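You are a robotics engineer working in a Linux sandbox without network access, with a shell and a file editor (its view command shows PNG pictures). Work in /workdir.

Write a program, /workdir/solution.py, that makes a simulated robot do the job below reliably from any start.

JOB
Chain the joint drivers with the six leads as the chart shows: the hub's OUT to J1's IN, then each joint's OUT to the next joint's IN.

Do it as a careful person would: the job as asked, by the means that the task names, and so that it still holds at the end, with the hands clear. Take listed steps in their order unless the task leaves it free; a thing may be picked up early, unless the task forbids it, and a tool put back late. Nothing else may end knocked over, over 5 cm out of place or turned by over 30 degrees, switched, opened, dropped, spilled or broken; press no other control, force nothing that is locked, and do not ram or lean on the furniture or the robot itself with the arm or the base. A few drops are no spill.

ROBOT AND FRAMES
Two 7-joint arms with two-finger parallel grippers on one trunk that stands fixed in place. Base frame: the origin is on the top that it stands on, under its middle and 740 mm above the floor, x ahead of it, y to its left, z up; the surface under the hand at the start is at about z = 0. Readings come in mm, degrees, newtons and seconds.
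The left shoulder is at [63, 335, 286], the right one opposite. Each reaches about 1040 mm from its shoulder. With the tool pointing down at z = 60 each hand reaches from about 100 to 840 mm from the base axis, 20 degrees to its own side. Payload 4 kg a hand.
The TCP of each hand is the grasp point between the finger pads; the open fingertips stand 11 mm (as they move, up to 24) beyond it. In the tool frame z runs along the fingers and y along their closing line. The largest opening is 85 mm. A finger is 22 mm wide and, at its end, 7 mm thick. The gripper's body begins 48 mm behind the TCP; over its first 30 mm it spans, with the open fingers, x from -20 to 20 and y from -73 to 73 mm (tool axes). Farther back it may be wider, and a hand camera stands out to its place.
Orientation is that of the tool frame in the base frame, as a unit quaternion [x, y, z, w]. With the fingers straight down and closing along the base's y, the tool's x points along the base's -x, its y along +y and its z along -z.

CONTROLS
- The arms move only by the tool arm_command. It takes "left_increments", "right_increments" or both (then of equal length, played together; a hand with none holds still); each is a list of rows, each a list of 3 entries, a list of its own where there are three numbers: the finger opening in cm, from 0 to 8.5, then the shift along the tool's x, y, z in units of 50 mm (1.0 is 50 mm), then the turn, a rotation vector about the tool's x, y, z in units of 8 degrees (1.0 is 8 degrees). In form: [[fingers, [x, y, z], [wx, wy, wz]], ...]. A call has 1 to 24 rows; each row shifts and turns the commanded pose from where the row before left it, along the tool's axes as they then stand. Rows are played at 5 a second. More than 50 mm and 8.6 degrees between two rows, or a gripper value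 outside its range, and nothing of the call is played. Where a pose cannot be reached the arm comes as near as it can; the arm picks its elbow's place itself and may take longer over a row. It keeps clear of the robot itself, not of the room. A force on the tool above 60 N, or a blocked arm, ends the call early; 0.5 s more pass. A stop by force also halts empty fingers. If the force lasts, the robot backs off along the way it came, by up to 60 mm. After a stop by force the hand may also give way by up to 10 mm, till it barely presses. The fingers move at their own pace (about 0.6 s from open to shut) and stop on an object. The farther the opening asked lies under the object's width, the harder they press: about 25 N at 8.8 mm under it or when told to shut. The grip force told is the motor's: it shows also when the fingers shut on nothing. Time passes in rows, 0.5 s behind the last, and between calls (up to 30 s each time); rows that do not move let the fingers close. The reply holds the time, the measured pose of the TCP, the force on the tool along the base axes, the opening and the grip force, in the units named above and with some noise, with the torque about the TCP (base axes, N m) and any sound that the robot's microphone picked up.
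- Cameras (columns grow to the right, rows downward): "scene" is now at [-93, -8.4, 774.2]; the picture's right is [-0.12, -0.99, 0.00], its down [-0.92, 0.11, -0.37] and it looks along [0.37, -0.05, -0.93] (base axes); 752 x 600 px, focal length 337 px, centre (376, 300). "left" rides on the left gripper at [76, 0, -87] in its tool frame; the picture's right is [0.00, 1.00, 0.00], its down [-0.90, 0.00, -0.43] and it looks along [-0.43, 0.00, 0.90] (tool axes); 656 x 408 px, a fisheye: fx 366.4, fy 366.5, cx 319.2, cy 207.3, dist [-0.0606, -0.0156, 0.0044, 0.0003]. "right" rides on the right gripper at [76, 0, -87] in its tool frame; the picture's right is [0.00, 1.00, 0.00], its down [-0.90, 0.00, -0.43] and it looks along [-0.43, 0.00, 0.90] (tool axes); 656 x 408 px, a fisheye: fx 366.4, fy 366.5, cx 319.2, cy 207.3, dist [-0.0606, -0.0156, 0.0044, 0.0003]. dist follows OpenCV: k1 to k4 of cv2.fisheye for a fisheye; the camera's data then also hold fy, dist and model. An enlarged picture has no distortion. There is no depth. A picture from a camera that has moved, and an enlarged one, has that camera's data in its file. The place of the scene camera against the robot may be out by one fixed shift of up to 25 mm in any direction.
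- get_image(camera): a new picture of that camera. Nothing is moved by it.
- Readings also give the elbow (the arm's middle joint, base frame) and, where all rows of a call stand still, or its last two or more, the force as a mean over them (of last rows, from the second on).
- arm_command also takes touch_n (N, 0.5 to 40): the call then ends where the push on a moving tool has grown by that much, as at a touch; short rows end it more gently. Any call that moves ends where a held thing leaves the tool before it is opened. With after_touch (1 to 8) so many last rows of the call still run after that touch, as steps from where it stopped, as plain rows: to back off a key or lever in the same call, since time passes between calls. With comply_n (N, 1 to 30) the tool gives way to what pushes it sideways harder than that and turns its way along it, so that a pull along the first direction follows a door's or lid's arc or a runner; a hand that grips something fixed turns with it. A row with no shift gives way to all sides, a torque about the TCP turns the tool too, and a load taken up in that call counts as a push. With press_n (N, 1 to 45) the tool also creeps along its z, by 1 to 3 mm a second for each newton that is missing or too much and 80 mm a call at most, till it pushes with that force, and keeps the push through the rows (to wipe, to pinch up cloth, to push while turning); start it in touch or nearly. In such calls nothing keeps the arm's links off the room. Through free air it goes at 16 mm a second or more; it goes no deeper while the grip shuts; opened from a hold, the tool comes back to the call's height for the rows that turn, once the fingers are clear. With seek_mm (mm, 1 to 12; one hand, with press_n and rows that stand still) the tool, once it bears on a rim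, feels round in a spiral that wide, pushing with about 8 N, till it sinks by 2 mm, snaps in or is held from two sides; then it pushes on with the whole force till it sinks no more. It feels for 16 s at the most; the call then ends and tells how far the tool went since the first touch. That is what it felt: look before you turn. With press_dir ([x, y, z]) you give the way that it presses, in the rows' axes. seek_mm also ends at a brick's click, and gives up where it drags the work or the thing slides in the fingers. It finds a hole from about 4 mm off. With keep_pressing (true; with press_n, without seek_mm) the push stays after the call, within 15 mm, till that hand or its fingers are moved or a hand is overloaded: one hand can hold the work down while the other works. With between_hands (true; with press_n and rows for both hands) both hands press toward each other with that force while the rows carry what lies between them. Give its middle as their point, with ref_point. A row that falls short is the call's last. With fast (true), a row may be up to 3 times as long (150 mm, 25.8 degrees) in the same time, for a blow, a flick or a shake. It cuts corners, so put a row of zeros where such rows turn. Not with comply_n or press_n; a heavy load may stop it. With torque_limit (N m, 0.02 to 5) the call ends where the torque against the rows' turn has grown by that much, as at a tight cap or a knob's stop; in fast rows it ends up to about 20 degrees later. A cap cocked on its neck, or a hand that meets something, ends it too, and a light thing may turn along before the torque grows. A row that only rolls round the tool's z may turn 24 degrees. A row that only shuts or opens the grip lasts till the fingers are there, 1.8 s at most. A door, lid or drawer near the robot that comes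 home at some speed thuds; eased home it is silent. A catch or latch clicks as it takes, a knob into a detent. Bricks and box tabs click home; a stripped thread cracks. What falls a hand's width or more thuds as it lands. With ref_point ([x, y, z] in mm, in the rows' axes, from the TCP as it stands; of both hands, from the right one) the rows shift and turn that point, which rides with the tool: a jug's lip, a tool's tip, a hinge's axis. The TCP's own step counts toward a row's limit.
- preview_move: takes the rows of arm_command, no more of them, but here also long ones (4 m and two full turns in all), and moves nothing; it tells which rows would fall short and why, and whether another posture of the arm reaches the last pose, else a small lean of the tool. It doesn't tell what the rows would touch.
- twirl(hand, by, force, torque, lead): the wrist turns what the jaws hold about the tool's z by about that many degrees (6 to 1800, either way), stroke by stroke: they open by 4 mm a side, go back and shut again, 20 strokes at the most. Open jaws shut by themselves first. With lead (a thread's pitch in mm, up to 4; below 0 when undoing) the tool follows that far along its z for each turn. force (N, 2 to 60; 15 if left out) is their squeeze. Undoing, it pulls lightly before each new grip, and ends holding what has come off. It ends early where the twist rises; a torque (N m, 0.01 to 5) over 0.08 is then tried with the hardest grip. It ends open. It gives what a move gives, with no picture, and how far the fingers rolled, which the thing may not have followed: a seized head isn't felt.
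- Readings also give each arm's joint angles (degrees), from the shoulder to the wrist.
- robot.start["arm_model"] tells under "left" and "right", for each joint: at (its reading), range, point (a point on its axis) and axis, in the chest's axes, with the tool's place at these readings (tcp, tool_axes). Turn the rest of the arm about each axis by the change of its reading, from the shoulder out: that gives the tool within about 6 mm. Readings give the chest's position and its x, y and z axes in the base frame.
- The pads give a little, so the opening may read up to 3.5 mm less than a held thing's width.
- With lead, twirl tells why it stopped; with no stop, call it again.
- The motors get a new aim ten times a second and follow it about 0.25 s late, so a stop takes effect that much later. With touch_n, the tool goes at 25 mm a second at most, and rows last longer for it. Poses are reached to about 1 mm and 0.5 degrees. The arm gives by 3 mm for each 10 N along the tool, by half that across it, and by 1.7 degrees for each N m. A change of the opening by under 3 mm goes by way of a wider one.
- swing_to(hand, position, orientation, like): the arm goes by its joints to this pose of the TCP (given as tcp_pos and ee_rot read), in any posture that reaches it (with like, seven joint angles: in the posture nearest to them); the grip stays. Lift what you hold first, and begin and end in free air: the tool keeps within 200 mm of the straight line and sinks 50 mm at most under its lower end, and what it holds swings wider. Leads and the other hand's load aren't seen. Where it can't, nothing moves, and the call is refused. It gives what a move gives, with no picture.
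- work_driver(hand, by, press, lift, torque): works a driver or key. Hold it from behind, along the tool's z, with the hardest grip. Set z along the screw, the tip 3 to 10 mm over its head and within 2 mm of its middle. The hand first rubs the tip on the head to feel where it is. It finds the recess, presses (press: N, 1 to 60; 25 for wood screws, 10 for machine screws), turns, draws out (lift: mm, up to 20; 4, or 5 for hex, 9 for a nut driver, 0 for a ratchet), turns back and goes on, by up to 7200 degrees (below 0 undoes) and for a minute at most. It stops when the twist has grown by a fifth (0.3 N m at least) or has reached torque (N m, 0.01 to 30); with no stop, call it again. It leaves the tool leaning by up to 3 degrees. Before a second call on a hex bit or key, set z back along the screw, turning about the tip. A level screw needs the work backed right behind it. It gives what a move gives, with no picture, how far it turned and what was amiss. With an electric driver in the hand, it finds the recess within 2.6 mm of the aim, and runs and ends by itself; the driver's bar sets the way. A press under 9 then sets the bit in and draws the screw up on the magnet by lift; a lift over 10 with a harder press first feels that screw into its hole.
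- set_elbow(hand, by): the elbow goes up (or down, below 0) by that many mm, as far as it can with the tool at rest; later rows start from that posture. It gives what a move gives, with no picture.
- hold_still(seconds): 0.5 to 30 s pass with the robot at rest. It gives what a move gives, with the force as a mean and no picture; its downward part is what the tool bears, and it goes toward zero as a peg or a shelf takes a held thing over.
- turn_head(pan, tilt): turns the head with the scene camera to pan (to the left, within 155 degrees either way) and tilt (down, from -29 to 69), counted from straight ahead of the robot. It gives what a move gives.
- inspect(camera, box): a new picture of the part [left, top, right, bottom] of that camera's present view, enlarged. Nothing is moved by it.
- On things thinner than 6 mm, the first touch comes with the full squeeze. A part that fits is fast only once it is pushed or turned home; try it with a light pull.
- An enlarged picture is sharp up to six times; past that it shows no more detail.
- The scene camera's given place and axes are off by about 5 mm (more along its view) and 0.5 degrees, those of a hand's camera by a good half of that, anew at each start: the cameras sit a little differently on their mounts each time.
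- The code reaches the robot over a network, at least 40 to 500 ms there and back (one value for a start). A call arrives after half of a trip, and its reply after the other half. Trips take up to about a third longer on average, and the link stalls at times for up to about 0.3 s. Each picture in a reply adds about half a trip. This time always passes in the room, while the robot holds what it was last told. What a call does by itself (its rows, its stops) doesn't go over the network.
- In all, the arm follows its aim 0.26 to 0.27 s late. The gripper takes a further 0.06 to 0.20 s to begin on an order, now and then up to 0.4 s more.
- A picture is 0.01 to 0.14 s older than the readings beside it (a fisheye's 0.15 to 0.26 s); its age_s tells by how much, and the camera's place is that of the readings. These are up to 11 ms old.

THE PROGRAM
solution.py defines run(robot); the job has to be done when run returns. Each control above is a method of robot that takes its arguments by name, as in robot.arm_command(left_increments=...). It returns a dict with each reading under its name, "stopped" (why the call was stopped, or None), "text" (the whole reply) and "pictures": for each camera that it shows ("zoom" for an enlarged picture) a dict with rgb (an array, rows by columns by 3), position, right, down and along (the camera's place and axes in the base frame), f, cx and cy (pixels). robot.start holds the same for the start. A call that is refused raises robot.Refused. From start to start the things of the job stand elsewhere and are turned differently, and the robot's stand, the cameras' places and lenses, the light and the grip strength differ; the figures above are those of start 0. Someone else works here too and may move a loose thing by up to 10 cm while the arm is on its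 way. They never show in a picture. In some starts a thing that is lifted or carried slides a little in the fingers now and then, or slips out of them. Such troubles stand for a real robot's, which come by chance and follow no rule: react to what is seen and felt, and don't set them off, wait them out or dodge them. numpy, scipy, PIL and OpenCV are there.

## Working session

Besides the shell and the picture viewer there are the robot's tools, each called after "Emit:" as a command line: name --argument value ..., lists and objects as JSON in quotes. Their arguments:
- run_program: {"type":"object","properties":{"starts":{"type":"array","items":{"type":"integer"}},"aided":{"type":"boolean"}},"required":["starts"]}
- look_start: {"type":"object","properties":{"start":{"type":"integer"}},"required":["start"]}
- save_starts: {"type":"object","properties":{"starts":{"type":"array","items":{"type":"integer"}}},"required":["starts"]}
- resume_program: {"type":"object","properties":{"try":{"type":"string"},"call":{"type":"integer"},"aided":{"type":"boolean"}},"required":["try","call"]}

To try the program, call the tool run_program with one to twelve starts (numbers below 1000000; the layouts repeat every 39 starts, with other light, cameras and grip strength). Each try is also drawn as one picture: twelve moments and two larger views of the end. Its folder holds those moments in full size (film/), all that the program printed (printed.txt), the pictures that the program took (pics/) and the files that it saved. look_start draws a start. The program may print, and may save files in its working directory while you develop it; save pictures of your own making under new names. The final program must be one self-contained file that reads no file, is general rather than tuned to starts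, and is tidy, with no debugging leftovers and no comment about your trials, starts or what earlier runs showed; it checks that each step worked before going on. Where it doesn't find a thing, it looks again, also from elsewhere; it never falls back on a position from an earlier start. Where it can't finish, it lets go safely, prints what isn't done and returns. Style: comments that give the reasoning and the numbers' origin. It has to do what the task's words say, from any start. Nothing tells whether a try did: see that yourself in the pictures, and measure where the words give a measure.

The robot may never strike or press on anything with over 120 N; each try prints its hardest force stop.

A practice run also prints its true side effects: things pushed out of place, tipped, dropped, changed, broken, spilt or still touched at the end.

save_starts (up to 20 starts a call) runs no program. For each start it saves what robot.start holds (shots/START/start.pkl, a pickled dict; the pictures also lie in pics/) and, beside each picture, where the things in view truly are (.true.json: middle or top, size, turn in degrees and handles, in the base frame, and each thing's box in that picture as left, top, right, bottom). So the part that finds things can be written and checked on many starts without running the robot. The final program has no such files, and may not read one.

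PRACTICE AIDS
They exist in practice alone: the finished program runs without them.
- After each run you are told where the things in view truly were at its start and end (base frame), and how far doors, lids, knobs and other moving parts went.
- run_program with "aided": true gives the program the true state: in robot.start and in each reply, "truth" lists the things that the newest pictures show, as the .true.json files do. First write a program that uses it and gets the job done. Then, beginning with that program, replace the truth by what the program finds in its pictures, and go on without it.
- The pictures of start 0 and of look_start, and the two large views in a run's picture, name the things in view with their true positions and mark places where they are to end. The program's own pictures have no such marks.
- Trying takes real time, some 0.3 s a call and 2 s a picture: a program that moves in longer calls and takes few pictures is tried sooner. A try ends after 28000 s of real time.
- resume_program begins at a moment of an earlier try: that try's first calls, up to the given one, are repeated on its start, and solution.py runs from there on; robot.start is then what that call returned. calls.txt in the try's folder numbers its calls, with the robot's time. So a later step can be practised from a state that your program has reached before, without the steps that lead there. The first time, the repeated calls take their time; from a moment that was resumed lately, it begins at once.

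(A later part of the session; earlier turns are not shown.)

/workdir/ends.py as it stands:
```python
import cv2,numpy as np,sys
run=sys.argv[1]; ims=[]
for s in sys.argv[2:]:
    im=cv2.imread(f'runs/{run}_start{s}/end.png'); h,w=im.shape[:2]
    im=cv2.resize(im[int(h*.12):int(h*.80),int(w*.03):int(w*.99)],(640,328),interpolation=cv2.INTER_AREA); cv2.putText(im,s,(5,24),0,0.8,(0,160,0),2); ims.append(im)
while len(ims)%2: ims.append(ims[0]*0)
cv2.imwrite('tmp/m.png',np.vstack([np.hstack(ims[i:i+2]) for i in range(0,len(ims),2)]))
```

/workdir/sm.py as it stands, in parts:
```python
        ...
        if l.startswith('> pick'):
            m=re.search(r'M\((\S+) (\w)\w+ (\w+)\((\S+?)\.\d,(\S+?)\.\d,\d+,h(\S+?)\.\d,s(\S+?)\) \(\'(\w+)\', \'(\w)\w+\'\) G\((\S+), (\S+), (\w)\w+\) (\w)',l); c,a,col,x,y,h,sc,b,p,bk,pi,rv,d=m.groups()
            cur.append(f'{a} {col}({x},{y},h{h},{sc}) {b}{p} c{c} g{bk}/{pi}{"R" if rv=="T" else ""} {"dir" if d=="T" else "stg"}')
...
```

Emit:
run_program --starts '[0,2,4,5,9,12,18,21,25,27,31,36]'

```text
start 0: the program ran to its end; ended at 985 s after 526 calls; force stops 0; side effects: none; picture: runs/020_start0/film.png
truly, at the start (base frame, mm): red lead middle [40.0, 149.0, 6.0]; red plug middle [115.0, 219.0, 7.0], turned -66.0 degrees; red plug middle [147.0, 184.0, 7.0], turned -61.0 degrees; white lead middle [47.0, 111.0, 3.0]; white plug middle [157.0, 106.0, 7.0], turned -106.0 degrees; white plug middle [138.0, 59.0, 7.0], turned -99.0 degrees; blue lead middle [95.0, -31.0, 3.0]; blue plug middle [199.0, -1.0, 7.0], turned -88.0 degrees; blue plug middle [201.0, -53.0, 7.0], turned -88.0 degrees; yellow lead middle [74.0, -109.0, 3.0]; yellow plug middle [181.0, -95.0, 7.0], turned -97.0 degrees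; yellow plug middle [175.0, -147.0, 7.0], turned -97.0 degrees; green lead middle [122.0, -219.0, 3.0]; green plug middle [228.0, -199.0, 7.0], turned -94.0 degrees; green plug middle [225.0, -251.0, 7.0], turned -94.0 degrees; purple lead middle [123.0, -362.0, 3.0]
truly, at the end (base frame, mm): red lead middle [157.0, -275.0, 20.0]; red plug middle [257.0, -214.0, 39.0], turned -90.0 degrees; red plug middle [257.0, -336.0, 40.0], turned -90.0 degrees; white lead middle [160.0, 121.0, 21.0]; white plug middle [257.0, 198.0, 40.0], turned -90.0 degrees; white plug middle [257.0, 44.0, 40.0], turned -90.0 degrees; blue lead middle [156.0, 69.0, 21.0]; blue plug middle [257.0, 130.0, 40.0], turned -90.0 degrees; blue plug middle [257.0, 8.0, 40.0], turned -90.0 degrees; yellow lead middle [169.0, -16.0, 25.0]; yellow plug middle [257.0, 94.0, 40.0], turned -90.0 degrees; yellow plug middle [257.0, -128.0, 40.0], turned -90.0 degrees; green lead middle [157.0, -103.0, 21.0]; green plug middle [257.0, -42.0, 40.0], turned -90.0 degrees; green plug middle [257.0, -164.0, 40.0], turned -90.0 degrees; purple lead middle [170.0, -189.0, 25.0]
The chain is complete.
seated 12 pops 0 t 984 insert:12 plug_in:16 slide_out:4 fetch:1 put_down:2 tried 16

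start 2: the program ran to its end; ended at 821 s after 508 calls; force stops 0; side effects: none; picture: runs/020_start2/film.png
truly, at the start (base frame, mm): red lead middle [44.0, 261.0, 3.0]; red plug middle [152.0, 248.0, 7.0], turned -111.0 degrees; red plug middle [133.0, 199.0, 7.0], turned -111.0 degrees; white lead middle [82.0, 77.0, 5.0]; white plug middle [177.0, 132.0, 7.0], turned -72.0 degrees; white plug middle [188.0, 83.0, 7.0], turned -74.0 degrees; blue lead middle [103.0, 34.0, 3.0]; blue plug middle [213.0, 17.0, 7.0], turned -111.0 degrees; blue plug middle [189.0, -29.0, 7.0], turned -108.0 degrees; yellow lead middle [58.0, -102.0, 3.0]; yellow plug middle [164.0, -77.0, 7.0], turned -91.0 degrees; yellow plug middle [163.0, -129.0, 7.0], turned -91.0 degrees; green lead middle [76.0, -224.0, 3.0]; green plug middle [177.0, -185.0, 7.0], turned -83.0 degrees; green plug middle [183.0, -237.0, 7.0], turned -83.0 degrees; purple lead middle [94.0, -371.0, 3.0]
truly, at the end (base frame, mm): red lead middle [157.0, -276.0, 20.0]; red plug middle [257.0, -214.0, 40.0], turned -90.0 degrees; red plug middle [257.0, -336.0, 40.0], turned -90.0 degrees; white lead middle [160.0, 122.0, 20.0]; white plug middle [257.0, 198.0, 40.0], turned -90.0 degrees; white plug middle [257.0, 44.0, 40.0], turned -90.0 degrees; blue lead middle [156.0, 69.0, 21.0]; blue plug middle [257.0, 130.0, 40.0], turned -90.0 degrees; blue plug middle [257.0, 8.0, 40.0], turned -90.0 degrees; yellow lead middle [170.0, -16.0, 25.0]; yellow plug middle [257.0, 94.0, 40.0], turned -90.0 degrees; yellow plug middle [257.0, -128.0, 40.0], turned -90.0 degrees; green lead middle [157.0, -103.0, 22.0]; green plug middle [257.0, -42.0, 40.0], turned -90.0 degrees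; green plug middle [257.0, -164.0, 40.0], turned -90.0 degrees; purple lead middle [169.0, -189.0, 28.0]
The chain is complete.
seated 12 pops 0 t 820 insert:12 plug_in:13 fetch:1 put_down:1 push_home:1 tried 13

start 4: the program ran to its end; ended at 975 s after 809 calls; force stops 0; side effects: none; picture: runs/020_start4/film.png
truly, at the start (base frame, mm): red lead middle [52.0, 291.0, 3.0]; red plug middle [160.0, 273.0, 7.0], turned -113.0 degrees; red plug middle [139.0, 225.0, 7.0], turned -113.0 degrees; white lead middle [11.0, 174.0, 3.0]; white plug middle [119.0, 176.0, 7.0], turned -104.0 degrees; white plug middle [107.0, 125.0, 7.0], turned -104.0 degrees; blue lead middle [56.0, 10.0, 3.0]; blue plug middle [147.0, 69.0, 7.0], turned -71.0 degrees; blue plug middle [164.0, 20.0, 7.0], turned -71.0 degrees; yellow lead middle [2.0, -49.0, 4.0]; yellow plug middle [108.0, -21.0, 7.0], turned -87.0 degrees; yellow plug middle [107.0, -73.0, 7.0], turned -89.0 degrees; green lead middle [55.0, -176.0, 3.0]; green plug middle [158.0, -147.0, 7.0], turned -85.0 degrees; green plug middle [163.0, -199.0, 7.0], turned -85.0 degrees; purple lead middle [-27.0, -241.0, 3.0]
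truly, at the end (base frame, mm): red lead middle [108.0, -220.0, 20.0]; red plug middle [207.0, -164.0, 40.0], turned -91.0 degrees; red plug middle [207.0, -286.0, 41.0], turned -90.0 degrees; white lead middle [110.0, 170.0, 23.0]; white plug middle [207.0, 248.0, 40.0], turned -90.0 degrees; white plug middle [207.0, 94.0, 40.0], turned -90.0 degrees; blue lead middle [107.0, 117.0, 21.0]; blue plug middle [207.0, 180.0, 40.0], turned -90.0 degrees; blue plug middle [207.0, 58.0, 40.0], turned -90.0 degrees; yellow lead middle [120.0, 33.0, 25.0]; yellow plug middle [207.0, 144.0, 40.0], turned -90.0 degrees; yellow plug middle [207.0, -78.0, 40.0], turned -90.0 degrees; green lead middle [107.0, -48.0, 21.0]; green plug middle [207.0, 8.0, 40.0], turned -90.0 degrees; green plug middle [207.0, -114.0, 40.0], turned -90.0 degrees; purple lead middle [121.0, -139.0, 22.0]
The chain is complete.
seated 12 pops 0 t 975 insert:12 plug_in:23 put_down:7 fetch:1 slide_out:4 tried 23

start 5: the program ran to its end; ended at 1051 s after 693 calls; force stops 0; side effects: none; picture: runs/020_start5/film.png
truly, at the start (base frame, mm): red lead middle [14.0, 167.0, 3.0]; red plug middle [104.0, 228.0, 7.0], turned -69.0 degrees; red plug middle [122.0, 180.0, 7.0], turned -69.0 degrees; white lead middle [56.0, 95.0, 3.0]; white plug middle [163.0, 116.0, 7.0], turned -94.0 degrees; white plug middle [160.0, 64.0, 7.0], turned -94.0 degrees; blue lead middle [80.0, 50.0, 4.0]; blue plug middle [180.0, 6.0, 7.0], turned -128.0 degrees; blue plug middle [148.0, -34.0, 7.0], turned -127.0 degrees; yellow lead middle [96.0, -83.0, 4.0]; yellow plug middle [204.0, -91.0, 7.0], turned -109.0 degrees; yellow plug middle [187.0, -140.0, 7.0], turned -109.0 degrees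; green lead middle [-7.0, -129.0, 3.0]; green plug middle [99.0, -105.0, 7.0], turned -91.0 degrees; green plug middle [98.0, -157.0, 7.0], turned -91.0 degrees; purple lead middle [112.0, -285.0, 3.0]
truly, at the end (base frame, mm): red lead middle [178.0, -268.0, 38.0]; red plug middle [257.0, -336.0, 40.0], turned 89.0 degrees; red plug middle [257.0, -214.0, 41.0], turned -89.0 degrees; white lead middle [168.0, 131.0, 22.0]; white plug middle [257.0, 198.0, 40.0], turned -90.0 degrees; white plug middle [257.0, 44.0, 40.0], turned -91.0 degrees; blue lead middle [157.0, 77.0, 23.0]; blue plug middle [257.0, 130.0, 40.0], turned -90.0 degrees; blue plug middle [257.0, 8.0, 40.0], turned -90.0 degrees; yellow lead middle [169.0, -16.0, 25.0]; yellow plug middle [257.0, 94.0, 40.0], turned -90.0 degrees; yellow plug middle [257.0, -128.0, 40.0], turned -90.0 degrees; green lead middle [157.0, -103.0, 21.0]; green plug middle [257.0, -42.0, 40.0], turned -90.0 degrees; green plug middle [257.0, -164.0, 40.0], turned -90.0 degrees; purple lead middle [171.0, -189.0, 21.0]
The chain is complete.
seated 12 pops 0 t 1051 insert:12 plug_in:20 slide_out:3 fetch:2 put_down:2 tried 20

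start 9: the program ran to its end; ended at 1267 s after 757 calls; force stops 0; side effects: none; picture: runs/020_start9/film.png
truly, at the start (base frame, mm): red lead middle [-85.0, 176.0, 3.0]; red plug middle [22.0, 195.0, 7.0], turned -93.0 degrees; red plug middle [19.0, 143.0, 7.0], turned -94.0 degrees; white lead middle [31.0, 133.0, 3.0]; white plug middle [135.0, 165.0, 7.0], turned -87.0 degrees; white plug middle [138.0, 113.0, 7.0], turned -87.0 degrees; blue lead middle [47.0, 28.0, 4.0]; blue plug middle [146.0, 74.0, 7.0], turned -79.0 degrees; blue plug middle [156.0, 23.0, 7.0], turned -82.0 degrees; yellow lead middle [30.0, -38.0, 4.0]; yellow plug middle [135.0, -14.0, 7.0], turned -93.0 degrees; yellow plug middle [135.0, -66.0, 7.0], turned -90.0 degrees; green lead middle [42.0, -149.0, 3.0]; green plug middle [151.0, -145.0, 7.0], turned -102.0 degrees; green plug middle [139.0, -196.0, 7.0], turned -102.0 degrees; purple lead middle [59.0, -317.0, 3.0]
truly, at the end (base frame, mm): red lead middle [17.0, -213.0, 5.0]; red plug middle [46.0, -104.0, 7.0], turned -34.0 degrees; red plug middle [133.0, -180.0, 9.0], turned -65.0 degrees; white lead middle [110.0, 170.0, 20.0]; white plug middle [207.0, 248.0, 40.0], turned -90.0 degrees; white plug middle [207.0, 94.0, 40.0], turned -90.0 degrees; blue lead middle [107.0, 111.0, 22.0]; blue plug middle [207.0, 180.0, 40.0], turned -90.0 degrees; blue plug middle [207.0, 58.0, 40.0], turned -90.0 degrees; yellow lead middle [120.0, 35.0, 21.0]; yellow plug middle [207.0, 144.0, 40.0], turned -90.0 degrees; yellow plug middle [207.0, -78.0, 39.0], turned -91.0 degrees; green lead middle [107.0, -52.0, 20.0]; green plug middle [207.0, 8.0, 40.0], turned -90.0 degrees; green plug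 middle [207.0, -114.0, 40.0], turned -90.0 degrees; purple lead middle [121.0, -140.0, 22.0]
Stopped: dev time limit
Not plugged: J5 OUT, J6 IN
seated 10 pops 0 t 1266 insert:17 plug_in:24 push_home:1 put_down:11 slide_out:1 fetch:1 tried 24

start 12: the program ran to its end; ended at 624 s after 398 calls; force stops 0; side effects: none; picture: runs/020_start12/film.png
truly, at the start (base frame, mm): red lead middle [95.0, 269.0, 3.0]; red plug middle [193.0, 316.0, 7.0], turned -78.0 degrees; red plug middle [203.0, 266.0, 7.0], turned -78.0 degrees; white lead middle [89.0, 101.0, 3.0]; white plug middle [173.0, 170.0, 7.0], turned -63.0 degrees; white plug middle [194.0, 123.0, 7.0], turned -68.0 degrees; blue lead middle [50.0, 17.0, 3.0]; blue plug middle [150.0, 43.0, 7.0], turned -91.0 degrees; blue plug middle [160.0, 3.0, 7.0], turned -85.0 degrees; yellow lead middle [45.0, -50.0, 3.0]; yellow plug middle [153.0, -38.0, 7.0], turned -98.0 degrees; yellow plug middle [146.0, -89.0, 7.0], turned -98.0 degrees; green lead middle [48.0, -167.0, 3.0]; green plug middle [154.0, -144.0, 7.0], turned -92.0 degrees; green plug middle [152.0, -196.0, 7.0], turned -92.0 degrees; purple lead middle [86.0, -254.0, 3.0]
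truly, at the end (base frame, mm): red lead middle [157.0, -226.0, 19.0]; red plug middle [257.0, -164.0, 40.0], turned -90.0 degrees; red plug middle [257.0, -286.0, 39.0], turned -90.0 degrees; white lead middle [160.0, 169.0, 20.0]; white plug middle [257.0, 248.0, 40.0], turned -90.0 degrees; white plug middle [257.0, 94.0, 40.0], turned -90.0 degrees; blue lead middle [156.0, 120.0, 22.0]; blue plug middle [257.0, 180.0, 40.0], turned -90.0 degrees; blue plug middle [257.0, 58.0, 40.0], turned -90.0 degrees; yellow lead middle [170.0, 33.0, 25.0]; yellow plug middle [257.0, 144.0, 40.0], turned -90.0 degrees; yellow plug middle [257.0, -78.0, 40.0], turned -90.0 degrees; green lead middle [157.0, -53.0, 21.0]; green plug middle [257.0, 8.0, 40.0], turned -90.0 degrees; green plug middle [257.0, -114.0, 40.0], turned -90.0 degrees; purple lead middle [169.0, -139.0, 27.0]
The chain is complete.
seated 12 pops 0 t 624 insert:12 plug_in:12 fetch:1 tried 12

start 18: the program ran to its end; ended at 966 s after 553 calls; force stops 0; side effects: none; picture: runs/020_start18/film.png
truly, at the start (base frame, mm): red lead middle [78.0, 271.0, 3.0]; red plug middle [186.0, 259.0, 7.0], turned -110.0 degrees; red plug middle [168.0, 210.0, 7.0], turned -110.0 degrees; white lead middle [26.0, 127.0, 3.0]; white plug middle [134.0, 122.0, 7.0], turned -107.0 degrees; white plug middle [119.0, 72.0, 7.0], turned -107.0 degrees; blue lead middle [117.0, -20.0, 3.0]; blue plug middle [223.0, 4.0, 7.0], turned -91.0 degrees; blue plug middle [221.0, -48.0, 7.0], turned -94.0 degrees; yellow lead middle [36.0, -80.0, 3.0]; yellow plug middle [138.0, -108.0, 7.0], turned -115.0 degrees; yellow plug middle [129.0, -126.0, 7.0], turned -111.0 degrees; green lead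 middle [107.0, -144.0, 4.0]; green plug middle [214.0, -146.0, 7.0], turned -105.0 degrees; green plug middle [200.0, -196.0, 7.0], turned -105.0 degrees; purple lead middle [105.0, -225.0, 3.0]
truly, at the end (base frame, mm): red lead middle [157.0, -276.0, 19.0]; red plug middle [257.0, -214.0, 40.0], turned -90.0 degrees; red plug middle [257.0, -336.0, 40.0], turned -90.0 degrees; white lead middle [160.0, 121.0, 21.0]; white plug middle [257.0, 198.0, 40.0], turned -90.0 degrees; white plug middle [257.0, 44.0, 40.0], turned -90.0 degrees; blue lead middle [156.0, 70.0, 21.0]; blue plug middle [257.0, 130.0, 40.0], turned -90.0 degrees; blue plug middle [257.0, 8.0, 40.0], turned -90.0 degrees; yellow lead middle [170.0, -17.0, 23.0]; yellow plug middle [257.0, 94.0, 40.0], turned -90.0 degrees; yellow plug middle [257.0, -128.0, 39.0], turned -90.0 degrees; green lead middle [158.0, -99.0, 21.0]; green plug middle [257.0, -42.0, 40.0], turned -90.0 degrees; green plug middle [257.0, -164.0, 40.0], turned -90.0 degrees; purple lead middle [169.0, -189.0, 27.0]
The chain is complete.
seated 12 pops 0 t 965 insert:12 plug_in:15 put_down:2 slide_out:1 fetch:1 tried 15

start 21: the program ran to its end; ended at 886 s after 597 calls; force stops 0; side effects: none; picture: runs/020_start21/film.png
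truly, at the start (base frame, mm): red lead middle [62.0, 138.0, 3.0]; red plug middle [132.0, 221.0, 7.0], turned -54.0 degrees; red plug middle [162.0, 179.0, 7.0], turned -54.0 degrees; white lead middle [-19.0, 47.0, 3.0]; white plug middle [88.0, 65.0, 7.0], turned -95.0 degrees; white plug middle [84.0, 14.0, 7.0], turned -95.0 degrees; blue lead middle [34.0, -111.0, 4.0]; blue plug middle [106.0, -31.0, 7.0], turned -53.0 degrees; blue plug middle [136.0, -73.0, 7.0], turned -58.0 degrees; yellow lead middle [66.0, -163.0, 4.0]; yellow plug middle [173.0, -137.0, 7.0], turned -86.0 degrees; yellow plug middle [168.0, -186.0, 7.0], turned -91.0 degrees; green lead middle [60.0, -249.0, 3.0]; green plug middle [168.0, -233.0, 7.0], turned -93.0 degrees; green plug middle [161.0, -284.0, 7.0], turned -98.0 degrees; purple lead middle [60.0, -397.0, 3.0]
truly, at the end (base frame, mm): red lead middle [70.0, 138.0, 3.0]; red plug middle [132.0, 221.0, 7.0], turned -54.0 degrees; red plug middle [173.0, 187.0, 7.0], turned -52.0 degrees; white lead middle [109.0, 71.0, 22.0]; white plug middle [207.0, 148.0, 40.0], turned -90.0 degrees; white plug middle [207.0, -6.0, 40.0], turned -90.0 degrees; blue lead middle [72.0, 27.0, 16.0]; blue plug middle [207.0, 80.0, 40.0], turned -90.0 degrees; blue plug middle [92.0, -107.0, 20.0], turned -151.0 degrees; yellow lead middle [30.0, -37.0, 4.0]; yellow plug middle [99.0, -117.0, 7.0], turned -146.0 degrees; yellow plug middle [85.0, -126.0, 7.0], turned -138.0 degrees; green lead middle [60.0, -249.0, 3.0]; green plug middle [168.0, -233.0, 7.0], turned -93.0 degrees; green plug middle [161.0, -284.0, 7.0], turned -98.0 degrees; purple lead middle [60.0, -397.0, 3.0]
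Stopped: the blue lead won't go in
Not plugged: J1 OUT, J2 OUT, J3 IN, J3 OUT, J4 IN, J4 OUT, J5 IN, J5 OUT, J6 IN
seated 3 pops 0 t 886 put_down:9 plug_in:21 insert:4 slide_out:3 tried 21

start 25: the program ran to its end; ended at 951 s after 780 calls; force stops 0; side effects: none; picture: runs/020_start25/film.png
truly, at the start (base frame, mm): red lead middle [56.0, 256.0, 3.0]; red plug middle [160.0, 228.0, 7.0], turned -119.0 degrees; red plug middle [135.0, 182.0, 7.0], turned -119.0 degrees; white lead middle [113.0, 121.0, 3.0]; white plug middle [222.0, 125.0, 7.0], turned -102.0 degrees; white plug middle [211.0, 74.0, 7.0], turned -102.0 degrees; blue lead middle [85.0, -28.0, 3.0]; blue plug middle [189.0, 2.0, 7.0], turned -88.0 degrees; blue plug middle [191.0, -50.0, 7.0], turned -88.0 degrees; yellow lead middle [117.0, -107.0, 3.0]; yellow plug middle [222.0, -82.0, 7.0], turned -90.0 degrees; yellow plug middle [222.0, -134.0, 7.0], turned -90.0 degrees; green lead middle [113.0, -229.0, 3.0]; green plug middle [212.0, -186.0, 7.0], turned -81.0 degrees; green plug middle [220.0, -238.0, 7.0], turned -81.0 degrees; purple lead middle [78.0, -365.0, 3.0]
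truly, at the end (base frame, mm): red lead middle [157.0, -273.0, 27.0]; red plug middle [257.0, -214.0, 41.0], turned -90.0 degrees; red plug middle [256.0, -336.0, 41.0], turned -90.0 degrees; white lead middle [160.0, 121.0, 21.0]; white plug middle [257.0, 198.0, 40.0], turned -90.0 degrees; white plug middle [257.0, 44.0, 40.0], turned -90.0 degrees; blue lead middle [156.0, 69.0, 21.0]; blue plug middle [257.0, 130.0, 40.0], turned -90.0 degrees; blue plug middle [257.0, 8.0, 40.0], turned -90.0 degrees; yellow lead middle [170.0, -16.0, 25.0]; yellow plug middle [257.0, 94.0, 40.0], turned -90.0 degrees; yellow plug middle [257.0, -128.0, 40.0], turned -90.0 degrees; green lead middle [157.0, -102.0, 21.0]; green plug middle [257.0, -42.0, 40.0], turned -90.0 degrees; green plug middle [257.0, -164.0, 40.0], turned -90.0 degrees; purple lead middle [169.0, -190.0, 25.0]
The chain is complete.
seated 12 pops 0 t 950 insert:12 plug_in:17 slide_out:2 fetch:1 put_down:3 push_home:1 tried 17

start 27: the program ran to its end; ended at 836 s after 478 calls; force stops 0; side effects: none; picture: runs/020_start27/film.png
truly, at the start (base frame, mm): red lead middle [19.0, 95.0, 5.0]; red plug middle [98.0, 172.0, 7.0], turned -62.0 degrees; red plug middle [129.0, 113.0, 7.0], turned -66.0 degrees; white lead middle [23.0, 56.0, 5.0]; white plug middle [135.0, 48.0, 7.0], turned -107.0 degrees; white plug middle [111.0, 0.0, 7.0], turned -106.0 degrees; blue lead middle [121.0, 56.0, 3.0]; blue plug middle [224.0, 23.0, 7.0], turned -121.0 degrees; blue plug middle [197.0, -21.0, 7.0], turned -121.0 degrees; yellow lead middle [119.0, -154.0, 3.0]; yellow plug middle [217.0, -107.0, 7.0], turned -79.0 degrees; yellow plug middle [228.0, -158.0, 7.0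], turned -79.0 degrees; green lead middle [104.0, -255.0, 3.0]; green plug middle [202.0, -210.0, 7.0], turned -80.0 degrees; green plug middle [212.0, -261.0, 7.0], turned -80.0 degrees; purple lead middle [121.0, -416.0, 3.0]
truly, at the end (base frame, mm): red lead middle [158.0, -328.0, 18.0]; red plug middle [257.0, -264.0, 40.0], turned -90.0 degrees; red plug middle [257.0, -386.0, 40.0], turned -90.0 degrees; white lead middle [159.0, 72.0, 23.0]; white plug middle [257.0, 148.0, 40.0], turned -90.0 degrees; white plug middle [257.0, -6.0, 40.0], turned -90.0 degrees; blue lead middle [156.0, 19.0, 20.0]; blue plug middle [257.0, 80.0, 40.0], turned -90.0 degrees; blue plug middle [257.0, -42.0, 40.0], turned -90.0 degrees; yellow lead middle [170.0, -67.0, 25.0]; yellow plug middle [257.0, 44.0, 40.0], turned -90.0 degrees; yellow plug middle [257.0, -178.0, 40.0], turned -90.0 degrees; green lead middle [157.0, -153.0, 21.0]; green plug middle [257.0, -92.0, 40.0], turned -90.0 degrees; green plug middle [257.0, -214.0, 40.0], turned -90.0 degrees; purple lead middle [169.0, -239.0, 27.0]
The chain is complete.
seated 12 pops 0 t 835 insert:12 plug_in:16 put_down:2 fetch:1 tried 16

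start 31: the program ran to its end; ended at 963 s after 568 calls; force stops 0; side effects: none; picture: runs/020_start31/film.png
truly, at the start (base frame, mm): red lead middle [92.0, 151.0, 4.0]; red plug middle [184.0, 204.0, 7.0], turned -75.0 degrees; red plug middle [197.0, 174.0, 7.0], turned -64.0 degrees; white lead middle [100.0, 121.0, 5.0]; white plug middle [209.0, 104.0, 7.0], turned -112.0 degrees; white plug middle [186.0, 61.0, 7.0], turned -110.0 degrees; blue lead middle [97.0, -28.0, 3.0]; blue plug middle [198.0, 12.0, 7.0], turned -82.0 degrees; blue plug middle [205.0, -40.0, 7.0], turned -83.0 degrees; yellow lead middle [94.0, -61.0, 6.0]; yellow plug middle [209.0, -98.0, 7.0], turned -116.0 degrees; yellow plug middle [140.0, -157.0, 7.0], turned -134.0 degrees; green lead middle [33.0, -251.0, 6.0]; green plug middle [123.0, -203.0, 8.0], turned 127.0 degrees; green plug middle [132.0, -232.0, 7.0], turned 92.0 degrees; purple lead middle [107.0, -211.0, 3.0]
truly, at the end (base frame, mm): red lead middle [157.0, -273.0, 21.0]; red plug middle [257.0, -214.0, 40.0], turned -90.0 degrees; red plug middle [257.0, -336.0, 41.0], turned -90.0 degrees; white lead middle [159.0, 123.0, 22.0]; white plug middle [257.0, 198.0, 40.0], turned -90.0 degrees; white plug middle [257.0, 44.0, 40.0], turned -90.0 degrees; blue lead middle [156.0, 68.0, 21.0]; blue plug middle [257.0, 130.0, 40.0], turned -90.0 degrees; blue plug middle [257.0, 8.0, 40.0], turned -90.0 degrees; yellow lead middle [170.0, -17.0, 25.0]; yellow plug middle [257.0, 94.0, 40.0], turned -90.0 degrees; yellow plug middle [257.0, -128.0, 40.0], turned -90.0 degrees; green lead middle [169.0, -104.0, 24.0]; green plug middle [257.0, -42.0, 40.0], turned 90.0 degrees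; green plug middle [257.0, -164.0, 40.0], turned 90.0 degrees; purple lead middle [171.0, -189.0, 21.0]
The chain is complete.
seated 12 pops 0 t 962 insert:13 plug_in:17 put_down:2 slide_out:2 fetch:1 tried 17

start 36: the program ran to its end; ended at 1036 s after 563 calls; force stops 0; side effects: none; picture: runs/020_start36/film.png
truly, at the start (base frame, mm): red lead middle [66.0, 176.0, 3.0]; red plug middle [170.0, 208.0, 7.0], turned -87.0 degrees; red plug middle [173.0, 156.0, 7.0], turned -87.0 degrees; white lead middle [8.0, -13.0, 4.0]; white plug middle [102.0, 43.0, 7.0], turned -74.0 degrees; white plug middle [116.0, -8.0, 7.0], turned -72.0 degrees; blue lead middle [90.0, -26.0, 3.0]; blue plug middle [184.0, 28.0, 7.0], turned -74.0 degrees; blue plug middle [198.0, -22.0, 7.0], turned -74.0 degrees; yellow lead middle [75.0, -128.0, 3.0]; yellow plug middle [179.0, -97.0, 7.0], turned -87.0 degrees; yellow plug middle [182.0, -149.0, 7.0], turned -88.0 degrees; green lead middle [13.0, -195.0, 3.0]; green plug middle [117.0, -163.0, 7.0], turned -86.0 degrees; green plug middle [120.0, -214.0, 7.0], turned -87.0 degrees; purple lead middle [74.0, -288.0, 3.0]
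truly, at the end (base frame, mm): red lead middle [157.0, -277.0, 20.0]; red plug middle [257.0, -214.0, 40.0], turned -90.0 degrees; red plug middle [257.0, -336.0, 41.0], turned -90.0 degrees; white lead middle [160.0, 123.0, 21.0]; white plug middle [257.0, 198.0, 40.0], turned -90.0 degrees; white plug middle [257.0, 44.0, 40.0], turned -91.0 degrees; blue lead middle [156.0, 69.0, 21.0]; blue plug middle [257.0, 130.0, 40.0], turned -90.0 degrees; blue plug middle [257.0, 8.0, 40.0], turned -90.0 degrees; yellow lead middle [170.0, -17.0, 25.0]; yellow plug middle [257.0, 94.0, 40.0], turned -90.0 degrees; yellow plug middle [257.0, -128.0, 40.0], turned -90.0 degrees; green lead middle [157.0, -102.0, 20.0]; green plug middle [257.0, -42.0, 40.0], turned -90.0 degrees; green plug middle [257.0, -164.0, 40.0], turned -90.0 degrees; purple lead middle [170.0, -189.0, 25.0]
The chain is complete.
seated 12 pops 0 t 1035 put_down:3 plug_in:18 insert:12 slide_out:2 fetch:1 tried 18
```

```bash
cd /workdir && sed -i "s/G\\\\((\\\\S+), (\\\\S+), (\\\\w)\\\\w+\\\\)/G\\\\((\\\\S+), (\\\\S+), (\\\\w)\\\\w+, (\\\\w)\\\\w+\\\\)/; s/bk,pi,rv,d=/bk,pi,rv,wd,d=/; s/else \"\"} {\"dir\"/else \"\"}{\"\" if wd==\"T\" else \"n\"} {\"dir\"/" sm.py && python3 sm.py 020_start21,020_start9,020_start4,020_start5 && python3 ends.py 020 21 9 4 5
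```

```text
== 020_start21
0 L29 #25 t44 r whi(96,63,h-4,0.85) HUBO c11.0 g14/30 stg put
1 L69 #52 t89 r whi(139,80,h-6,0.85) HUBO c1.5 g17/10 dir in
2 L119 #85 t134 r whi(103,-4,h-57,0.86) J1I c44.6 g115/-20n stg slide(121,4)
3 L155 #108 t172 r whi(105,-5,h-69,0.84) J1I c46.2 g115/-20n stg touch#123 slide(150,17)
4 L191 #130 t210 r whi(153,40,h-43,0.85) J1I c1.5 g17/10 dir in
5 L237 #159 t254 ~ ~ l blu(114,-26,h36,0.98) J2I c15.2 g24/40n stg put
6 L285 #194 t312 l blu(204,-102,h-9,0.96) J1O c4.4 g14/-10n dir touch#211 MISS
7 L316 #213 t335 l blu(204,-102,h-9,0.97) J1O c9.4 g17/0n dir touch#233 MISS
8 L350 #235 t359 l blu(133,87,h14,0.95) J2I c4.2 g24/15 dir seek seek seek in
9 L414 #282 t433 l blu(207,-106,h-11,0.96) J1O c23.7 g45/10n stg put touch#310
10 L457 #312 t469 l blu(119,-134,h-57,0.87) J1O c15.5 g-12/22 stg put
11 L496 #337 t505 l blu(120,-78,h-49,0.89) J1O c3.0 g14/0R dir seek seek seek NOT-IN put
12 L560 #385 t588 l blu(154,-123,h-45,0.87) J1O c0.0 g14/0 dir touch#406 put touch#409
13 L600 #411 t628 l blu(159,-126,h-46,0.87) J1O c7.5 g17/10 dir touch#429 put
14 L637 #434 t662 l blu(162,-64,h-36,0.87) J1O c1.5 g17/10 dir slide(147,-76) touch#458 put
15 L686 #467 t705 l blu(141,-97,h-44,0.88) J1O c1.5 g17/10 dir touch#489 put touch#494
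16 L729 #496 t744 l blu(99,-116,h-58,0.83) J1O c14.0 g24/0Rn dir touch#507 MISS
17 L754 #509 t764 l blu(99,-116,h-58,0.84) J1O c21.3 g24/10n dir touch#522 MISS
18 L783 #526 t788 l blu(99,-116,h-58,0.83) J1O c28.3 g45/15 stg MISS
19 L813 #544 t811 l blu(97,-117,h-61,0.79) J1O c26.3 g24/0Rn dir touch#563 MISS
20 L848 #567 t840 l blu(97,-117,h-61,0.80) J1O c29.5 g45/22 stg MISS PRINT Stopped: the blue lead won't go in ~
== 020_start9
0 L23 #19 t27 r whi(144,165,h3,0.91) HUBO c0.0 g14/0 dir in
1 L63 #43 t67 r whi(164,98,h-29,0.90) J1I c1.7 g24/0 dir in PUSH
2 L117 #78 t120 r blu(155,75,h11,0.89) J2I c4.1 g14/0R dir in
3 L156 #100 t160 r blu(175,8,h-21,0.88) J1O c15.0 g3/0R stg touch#112 MISS
4 L181 #114 t182 r blu(176,8,h-23,0.86) J1O c17.0 g-12/-10R stg put touch#131
5 L214 #133 t219 r blu(168,42,h-26,0.86) J1O c14.5 g-12/-10n stg put
6 L248 #153 t252 r blu(146,131,h0,0.89) J1O c1.5 g14/0n dir in
7 L287 #175 t283 r yel(162,-14,h-46,0.84) J2O c1.5 g17/10 dir in
8 L330 #202 t323 ~ ~ l yel(119,-48,h-58,0.84) J3I c10.2 g14/22 stg put
9 L369 #228 t372 l yel(141,-60,h-54,0.84) J3I c1.5 g17/10 dir in
10 L407 #249 t406 l gre(160,-147,h-12,0.94) J4I c0.0 g14/0 dir in
11 L444 #270 t438 l gre(150,-199,h-54,0.93) J3O c0.0 g14/0 dir in
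12 L485 #295 t473 l pur(170,-280,h5,0.94) J4O c4.5 g17/10R dir in
13 L532 #326 t520 l pur(146,-243,h-58,0.91) J5I c4.0 g14/-10R dir in
14 L600 #378 t564 ~ ~ r red(94,153,h4,0.87) J5O c15.2 g65/0 stg slide(25,141)
15 L633 #398 t602 r red(36,135,h-1,0.93) J5O c8.0 g14/0 stg FETCH touch#429
16 L680 #431 t673 ~ ~ l red(137,-185,h37,0.87) J5O c3.0 g14/0R dir seek seek seek NOT-IN put
17 L752 #487 t783 l red(151,-181,h39,0.85) J5O c4.2 g24/15 dir seek seek NOT-IN put
18 L807 #526 t857 l red(190,-176,h42,0.77) J5O c14.2 g45/0 stg put
19 L839 #544 t889 l red(146,-150,h38,0.88) J5O c1.5 g17/10 dir seek seek NOT-IN put
20 L893 #582 t955 l red(146,-148,h49,0.87) J5O c9.0 g14/0R dir seek seek seek NOT-IN put
21 L960 #633 t1043 l red(155,-132,h55,0.85) J5O c7.5 g17/10 dir seek seek NOT-IN put
22 L1014 #671 t1116 l red(138,-136,h58,0.87) J5O c1.5 g17/10 dir seek seek NOT-IN put
23 L1072 #713 t1188 l red(177,-183,h12,0.74) J5O c1.5 g17/10 dir seek seek NOT-IN put
24 L1126 #751 t1254 PRINT Stopped: dev time limit ~
== 020_start4
0 L25 #21 t28 r whi(126,172,h-13,0.86) HUBO c0.0 g14/0 dir in
1 L69 #49 t72 r whi(119,112,h-51,0.87) J1I c0.0 g14/0 dir in
2 L106 #70 t107 r blu(155,71,h19,0.90) J2I c1.5 g17/10 dir in
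3 L149 #97 t142 r blu(178,19,h-35,0.90) J1O c0.0 g14/0 dir in
4 L190 #122 t176 r yel(115,-21,h-3,0.83) J2O c3.9 g24/22 dir in
5 L233 #149 t213 r yel(152,-79,h-57,0.83) J3I c1.5 g17/10 dir seek in
6 L284 #184 t263 ~ ~ l gre(167,-146,h6,0.95) J4I c0.0 g14/0 dir in
7 L332 #216 t315 l gre(171,-192,h-46,0.94) J3O c0.0 g14/0 dir in
8 L369 #237 t346 l pur(86,-211,h3,0.97) J4O c11.0 g14/30 stg put
9 L469 #324 t380 l pur(80,-203,h0,0.96) J4O c3.9 g24/22 dir in
10 L520 #358 t415 l pur(92,-260,h-74,0.90) J5I c10.0 g14/-20 stg put
11 L556 #381 t452 l pur(115,-221,h-63,0.92) J5I c0.0 g14/0 dir in
12 L599 #407 t490 ~ ~ r red(168,268,h-23,0.88) J6I c5.0 g20/10R dir FETCH in
13 L667 #457 t595 ~ ~ l red(112,-183,h-34,0.86) J5O c17.2 g85/10 stg slide(116,-163)
14 L701 #478 t632 l red(103,-179,h-48,0.87) J5O c18.8 g85/15 stg slide(118,-166)
15 L736 #499 t660 l red(100,-177,h-56,0.89) J5O c19.9 g95/22 stg slide(65,-175)
16 L768 #517 t685 l red(103,-152,h-26,0.91) J5O c12.0 g-12/0 stg put
17 L801 #536 t714 l red(77,-255,h-43,0.95) J5O c10.0 g14/-20 stg put
18 L838 #559 t748 l red(102,-225,h-16,0.94) J5O c15.2 g45/-10 stg put
19 L945 #652 t790 l red(102,-237,h-22,0.94) J5O c15.6 g65/0 stg slide(71,-198)
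20 L1010 #703 t826 l red(55,-242,h-49,0.95) J5O c9.0 g14/-10 stg put
21 L1047 #726 t860 l red(76,-257,h-43,0.95) J5O c16.2 g45/-10 stg put touch#751
22 L1088 #753 t899 l red(158,-204,h-5,0.93) J5O c1.8 g17/10 dir in ~ ~ ~
== 020_start5
0 L29 #25 t36 r whi(171,113,h-3,0.85) HUBO c0.0 g14/0 dir in
1 L77 #57 t86 r whi(174,40,h-37,0.75) J1I c0.0 g14/0 dir in
2 L119 #83 t124 r blu(199,0,h-51,0.89) J2I c0.5 g17/0 dir in
3 L164 #112 t163 r blu(153,-42,h-55,0.88) J1O c1.5 g17/10 dir in
4 L209 #141 t202 r yel(212,-95,h-18,0.84) J2O c0.0 g14/0 dir seek in
5 L259 #175 t251 ~ ~ l yel(194,-143,h-46,0.85) J3I c0.0 g14/0 dir in
6 L310 #210 t308 l gre(108,-158,h-1,0.95) J3O c0.0 g14/0 dir seek in
7 L364 #248 t364 l gre(138,-35,h62,0.86) J4I c16.2 g45/-20 stg slide(82,-78)
8 L399 #270 t393 l gre(67,-66,h93,0.95) J4I c1.0 g14/-10 dir in
9 L443 #297 t435 l pur(228,-263,h-1,0.96) J4O c0.0 g14/0 dir in
10 L490 #328 t477 l pur(217,-292,h-53,0.92) J5I c0.0 g14/0 dir in
11 L535 #357 t516 ~ ~ r red(131,181,h20,0.86) J5O c12.9 g20/-20n stg FETCH
12 L575 #384 t562 r red(131,180,h20,0.85) J5O c14.2 g45/0 stg FETCH
13 L629 #424 t640 ~ ~ l red(124,-216,h52,0.92) J5O c17.2 g45/30 stg touch#452 slide(104,-218)
14 L673 #454 t682 l red(121,-217,h51,0.91) J5O c20.2 g24/10Rn dir slide(101,-217) ROLL
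15 L726 #491 t739 l red(160,-203,h21,0.93) J5O c6.5 g14/0Rn dir in
16 L780 #528 t797 l red(216,-260,h74,0.74) J6I c24.8 g135/15Rn stg MISS
17 L817 #554 t834 ~ ~ ~ ~ l red(222,-260,h62,0.47) J6I c36.9 g105/10Rn stg MISS
18 L865 #590 t905 l red(208,-254,h78,0.58) J6I c24.0 g-12/0 stg put
19 L902 #613 t945 l red(210,-234,h51,0.81) J6I c0.0 g14/0 dir seek in ~ ~ ~
```

View /workdir/tmp/m.png

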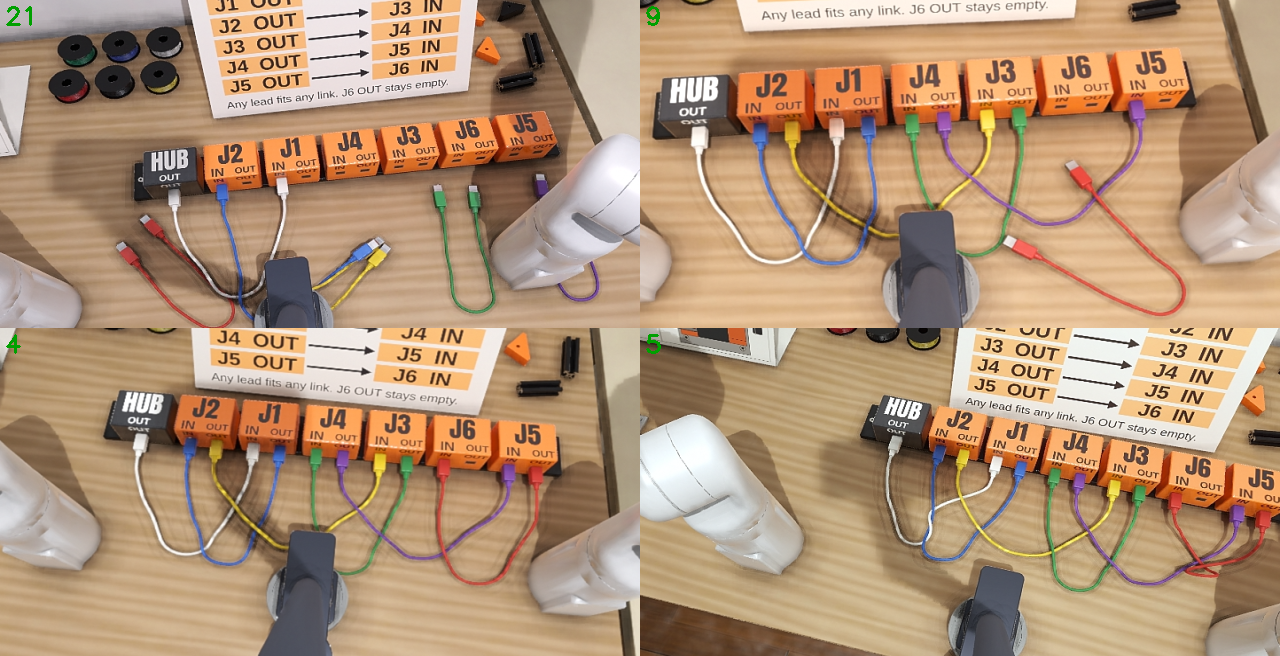

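```bash
cd /workdir && grep ROW runs/020_start9/dev.log runs/020_start21/dev.log runs/020_start4/dev.log; sed -n 700,750p runs/020_start9/dev.log | grep -v "preview l every" | cut -c1-210; sed -n 858,880p runs/020_start9/dev.log | grep -v "preview l every"| cut -c1-210
```

```text
runs/020_start9/dev.log:ROW Row([217.5 -10.3   0. ],-0.08) [array([ 1.5, -2. ,  0.9]), array([-1.4,  2.1, -0.8])]
runs/020_start21/dev.log:ROW Row([ 216.3 -110.3    0. ],0.20) [array([1. , 1. , 0.6]), array([ 0.4, -2.9,  0.3])]
runs/020_start4/dev.log:ROW Row([216.1 -10.8   0. ],-0.01) [array([ 0.1, -2.3,  0.1]), array([-0.1,  0. , -0.1])]
> plan [[C:red(137.7,-185.9,7,h37.0,s0.87) [J5 OUT] 0.0]] [right left] 
   #445 preview l left hand would fall short: row 5 (row 5: the arm would meet the other arm; short by 40.0 mm and 13.0 degrees; another posture of the arm reaches the last pose)
   #446 preview l left hand would fall short: row 7 (row 7: the arm would meet the other arm; short by 39.0 mm and 13.0 degrees; another posture of the arm reaches the last pose)
< plan [M(3.0 left red(137.7,-185.9,7,h37.0,s0.87) ('J5', 'OUT') G(14, 0, True, True) True) []]
> pick M(3.0 left red(137.7,-185.9,7,h37.0,s0.87) ('J5', 'OUT') G(14, 0, True, True) True) [] 
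   #448 t700 arm_c l  [ 135.9 -197.2  101.7] F [0.  0.  0.2] w 32.6 q [108  47  44  88 -33  57 -40]  
   #449 t703 arm_c l  [ 125.  -195.1   89.8] F [ 0.3 -0.2 -0.3] w 32.6 q [107  48  43  88 -36  59 -91]  
   #450 t704 arm_c l  [ 124.9 -195.1   89.7] F [ 0.5 -0.1 -0.4] w 32.6 q [107  48  43  88 -36  59 -91]  
   #451 t705 arm_c l  [ 126.5 -193.8   88.5] F [ 0.2 -0.1 -0.3] w 32.6 q [107  48  43  88 -36  59 -91]  
   #452 t708 arm_c l {'touch_n': 6} [ 127.1 -194.2   28.3] F [-0.3 -0.3 -0.2] w 32.6 q [103  52  36  90 -37  50 -91]  
   #453 t710 arm_c l  [ 127.1 -194.2   28.3] F [ 0.8  0.1 -1.2] w 15.2 q [103  52  36  90 -37  50 -91]  
< pick True
   #454 t713 arm_c l  [ 186.8 -284.9   93.5] F [-0.8  0.3 -1. ] w 15.0 q [ 90  56  28  62 -25  68 -64]  
   #455 t715 arm_c l {'touch_n': 7} [ 186.6 -285.9   61.6] F [-1.3  0.3 -0.6] w 15.0 q [ 91  58  29  62 -27  66 -63]  
> insert G(14, 0, True, True) [J5 OUT] 
   #456 t716 arm_c l  [ 186.6 -286.    61.8] F [-0.1 -0.1 -0.4] w 15.0 q [ 91  58  29  62 -27  66 -63]  
   #457 t719 arm_c l {'press_n': 22} [ 198.1 -286.6   63.6] F [-22.1   6.5   6.5] w 15.1 q [ 88  59  28  60 -27  68 -61]  
   #458 t721 arm_c l {'press_n': 1.5} [ 197.3 -286.7   63.1] F [-3.1  1.1  2.8] w 15.1 q [ 90  59  29  61 -26  66 -63]  
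   #459 t722 arm_c l  [ 186.9 -285.4   59.5] F [-0.7 -0.4 -0.5] w 15.1 q [ 90  58  28  63 -27  64 -62]  
   #460 t723 arm_c l  [ 186.9 -285.4   59.6] F [-0.4 -0.8 -0.5] w 15.1 q [ 90  58  28  63 -27  64 -62]  
   #461 t724 arm_c l  [ 185.8 -286.3   61.5] F [ 0.4 -0.3  0.4] w 15.0 q [ 90  58  28  62 -27  66 -63]  
   #463 t725 arm_c l  [ 184.2 -286.8   60.5] F [-0.2  0.5 -0.1] w 15.0 q [ 95  58  32  64 -23  63 -67]  
   #464 t726 arm_c l  [ 184.2 -286.8   60.6] F [-0.7  0.   0.1] w 15.0 q [ 95  58  32  64 -23  63 -67]  
   #465 t727 arm_c l  [ 184.2 -286.8   60.6] F [-0.4  0.1  0.4] w 15.0 q [ 95  58  32  64 -23  63 -67]  
   #466 t728 arm_c l  [ 184.2 -286.8   60.6] F [-1.1  0.2 -1. ] w 15.0 q [ 95  58  32  64 -23  63 -67]  
   #467 t737 arm_c l {'press_n': 22, 'seek_mm': 4} [ 197.4 -286.    62.6] F [-1.4  1.   0.6] w 15.0 q [ 90  58  28  62 -25  65 -63] stopped in row 12 (left hand): it sank and bears again, or is held from two si
   #468 t738 arm_c l {'press_n': 1.5} [ 197.4 -286.    62.7] F [-2.   1.5  0.2] w 15.0 q [ 90  58  28  62 -25  65 -63]  
   #469 t740 arm_c l  [ 187.6 -286.3   60.6] F [-0.1 -0.7 -0.7] w 15.0 q [ 95  58  31  64 -22  62 -67]  
   #470 t741 arm_c l  [ 187.5 -286.5   60.6] F [ 0.2 -0.2  0.4] w 15.0 q [ 95  58  31  64 -22  62 -67]  
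   #471 t742 arm_c l  [ 187.5 -286.5   60.6] F [-0.1  0.1  0.7] w 15.0 q [ 95  58  31  64 -22  62 -67]  
   #472 t743 arm_c l  [ 187.5 -286.5   60.6] F [ 0.   0.5 -0.8] w 15.0 q [ 95  58  31  64 -22  62 -67]  
   #473 t744 arm_c l  [ 185.6 -287.    62.1] F [ 0.2 -1.4 -0.8] w 15.0 q [ 90  58  28  62 -25  65 -64]  
   #474 t756 arm_c l {'press_n': 22, 'seek_mm': 8} [ 199.1 -287.3   63.2] F [-1.6  0.3 -0.6] w 15.3 q [ 85  59  24  58 -26  70 -63] stopped in row 12 (left hand): it sank and bears again, or is held from two si
   #475 t758 arm_c l {'press_n': 1.5} [ 199.1 -287.3   63.1] F [-2.1  2.1 -0.3] w 15.3 q [ 85  60  24  58 -27  70 -63]  
   #476 t759 arm_c l  [ 186.5 -286.7   62.1] F [-1.  -0.9  0.2] w 15.3 q [ 89  58  26  61 -24  66 -64]  
   #477 preview l left hand would fall short: row 1 (row 1: the arm would meet the other arm; short by 6.0 mm and 12.0 degrees; no clear posture reaches the last pose from here; it does with the tool turned by 
   #479 t760 arm_c l  [ 191.  -286.5   60.7] F [ 0.6  1.4 -0.5] w 15.3 q [ 82  60  21  58 -29  70 -59]  
   #480 t768 arm_c l {'press_n': 22, 'seek_mm': 5} [ 203.5 -285.6   68. ] F [-2.  2.  2.] w 14.9 q [ 74  62  16  51 -32  78 -55] stopped in row 12 (left hand): it sank and bears again, or is held from two sides
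   #481 t770 arm_c l {'press_n': 1.5} [ 201.3 -285.9   69.1] F [-2.6  0.7  1. ] w 14.9 q [ 74  62  16  51 -32  78 -55]  
   #482 t771 arm_c l  [ 190.6 -286.2   60.1] F [ 0.8  0.1 -0.1] w 14.9 q [ 82  59  20  58 -28  69 -60]  
< insert False
> put_down M(3.0 left red(200.1,-286.3,40,h-0.1,s1.00) ('J5', 'OUT') G(14, 0, True, True) True) C:red(138.2,-185.5,7,h38.5,s0.87) red(68.8,-152.8,7,h24.5,s0.94) 
   #484 t774 arm_c l  [ 148.7 -201.5   92.5] F [ 0.3  0.2 -1.1] w 14.9 q [ 94  45  25  85 -21  55 -64]  
   #485 t778 arm_c l {'touch_n': 5} [ 148.9 -202.1   29. ] F [-0.2  0.8 -0.3] w 14.9 q [ 94  50  23  87 -25  48 -61]  
< put_down None
   #486 t780 arm_c l  [ 148.9 -202.1   29. ] F [ 0.2 -0.3  0.2] w 22.2 q [ 94  50  23  87 -25  48 -61]  
   #487 t783 arm_c l {'touch_n': 5} [ 148.3 -201.7   89.2] F [ 0.5 -0.1  0. ] w 22.2 q [ 95  45  25  85 -22  55 -64]  
   #554 t899 arm_c l  [ 145.9 -151.9   86.9] F [-0.1 -0.5  0.2] w 32.0 q [ 64  38 -14 100  -1  39  66]  
   #555 t903 arm_c l {'touch_n': 6} [ 137.5 -158.2   27.7] F [ 0.7 -0.3 -0.3] w 32.0 q [ 66  45 -14 101   1  31  66]  
   #556 t905 arm_c l  [ 137.6 -158.2   27.8] F [-0.3  0.   0.5] w 14.8 q [ 66  45 -14 101   1  31  66]  
< pick True
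   #557 t908 arm_c l  [ 188.4 -285.1   92.3] F [-0.6 -0.1 -0.1] w 15.5 q [ 65  59 -22  55   9  71 100]  
   #558 t909 arm_c l  [ 188.6 -284.9   92.5] F [0.4 0.1 0.3] w 14.8 q [ 65  59 -22  55   9  71 100]  
   #559 t910 arm_c l  [ 187.3 -287.5   93.7] F [ 0.1 -0.1 -0.1] w 14.8 q [ 65  59 -22  54  10  71 100]  
   #560 t912 arm_c l {'touch_n': 7} [ 186.4 -287.3   61.5] F [-0.5  0.7 -0.6] w 14.8 q [ 65  61 -22  56  10  68 100]  
> insert G(17, 10, False, True) [J5 OUT] 
   #561 t913 arm_c l  [ 186.4 -287.4   61.9] F [-0.6  0.4 -0.1] w 14.8 q [ 65  61 -22  56  10  68 100]  
   #562 t916 arm_c l {'press_n': 22} [ 201.7 -286.3   63.1] F [-21.4   7.9   4.7] w 15.4 q [ 63  62 -23  53   9  70 103]  
   #563 t918 arm_c l {'press_n': 1.5} [ 201.3 -286.5   62.2] F [-3.3  4.3  2.9] w 15.4 q [ 64  62 -22  55  10  68 101]  
   #564 t920 arm_c l  [ 187.2 -287.3   59.9] F [ 0.2  0.  -0.2] w 15.4 q [ 65  61 -22  57  10  67 100]  
   #565 t922 arm_c l  [ 188.5 -287.5   60.4] F [-0.9 -0.1  0.2] w 14.9 q [ 65  61 -22  56  10  67 100]  
   #566 t922 arm_c l  [ 186.6 -286.3   61.3] F [ 0.7 -0.1  0.6] w 14.9 q [ 65  61 -22  57  10  67 100]  
   #567 preview l left hand would fall short: row 1 (row 1: the arm would meet the robot's body; short by 3.0 mm and 7.0 degrees; no clear posture reaches the last pose from here; it does with the tool turned b
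   #568 t924 arm_c l  [ 186.7 -286.3   61.8] F [0.2 0.  0. ] w 14.9 q [ 65  61 -22  57  10  67 100]  
   #569 t927 arm_c l {'press_n': 22, 'seek_mm': 8} [ 201.7 -286.3   63.3] F [-0.6  0.  -1. ] w 14.9 q [ 62  63 -24  52   9  71 103] stopped in row 12 (left hand): it sank and bears again, or is held from two si
   #570 t929 arm_c l {'press_n': 1.5} [ 201.7 -286.3   63.3] F [-3.7  0.9  0.5] w 14.9 q [ 62  63 -24  52   9  71 103]  
   #571 t931 arm_c l  [ 188.7 -285.7   61.6] F [0. 0. 1.] w 14.9 q [ 64  61 -22  56  10  68 100]  
   #572 preview l left hand would fall short: row 1 (row 1: the arm would meet the robot's body; short by 8.0 mm and 16.0 degrees; no clear posture reaches the last pose from here; it does with the tool turned 
   #574 t932 arm_c l  [ 191.9 -286.4   59.6] F [-0.3  0.   0.2] w 14.9 q [ 60  65 -27  51   6  73 105]  
```

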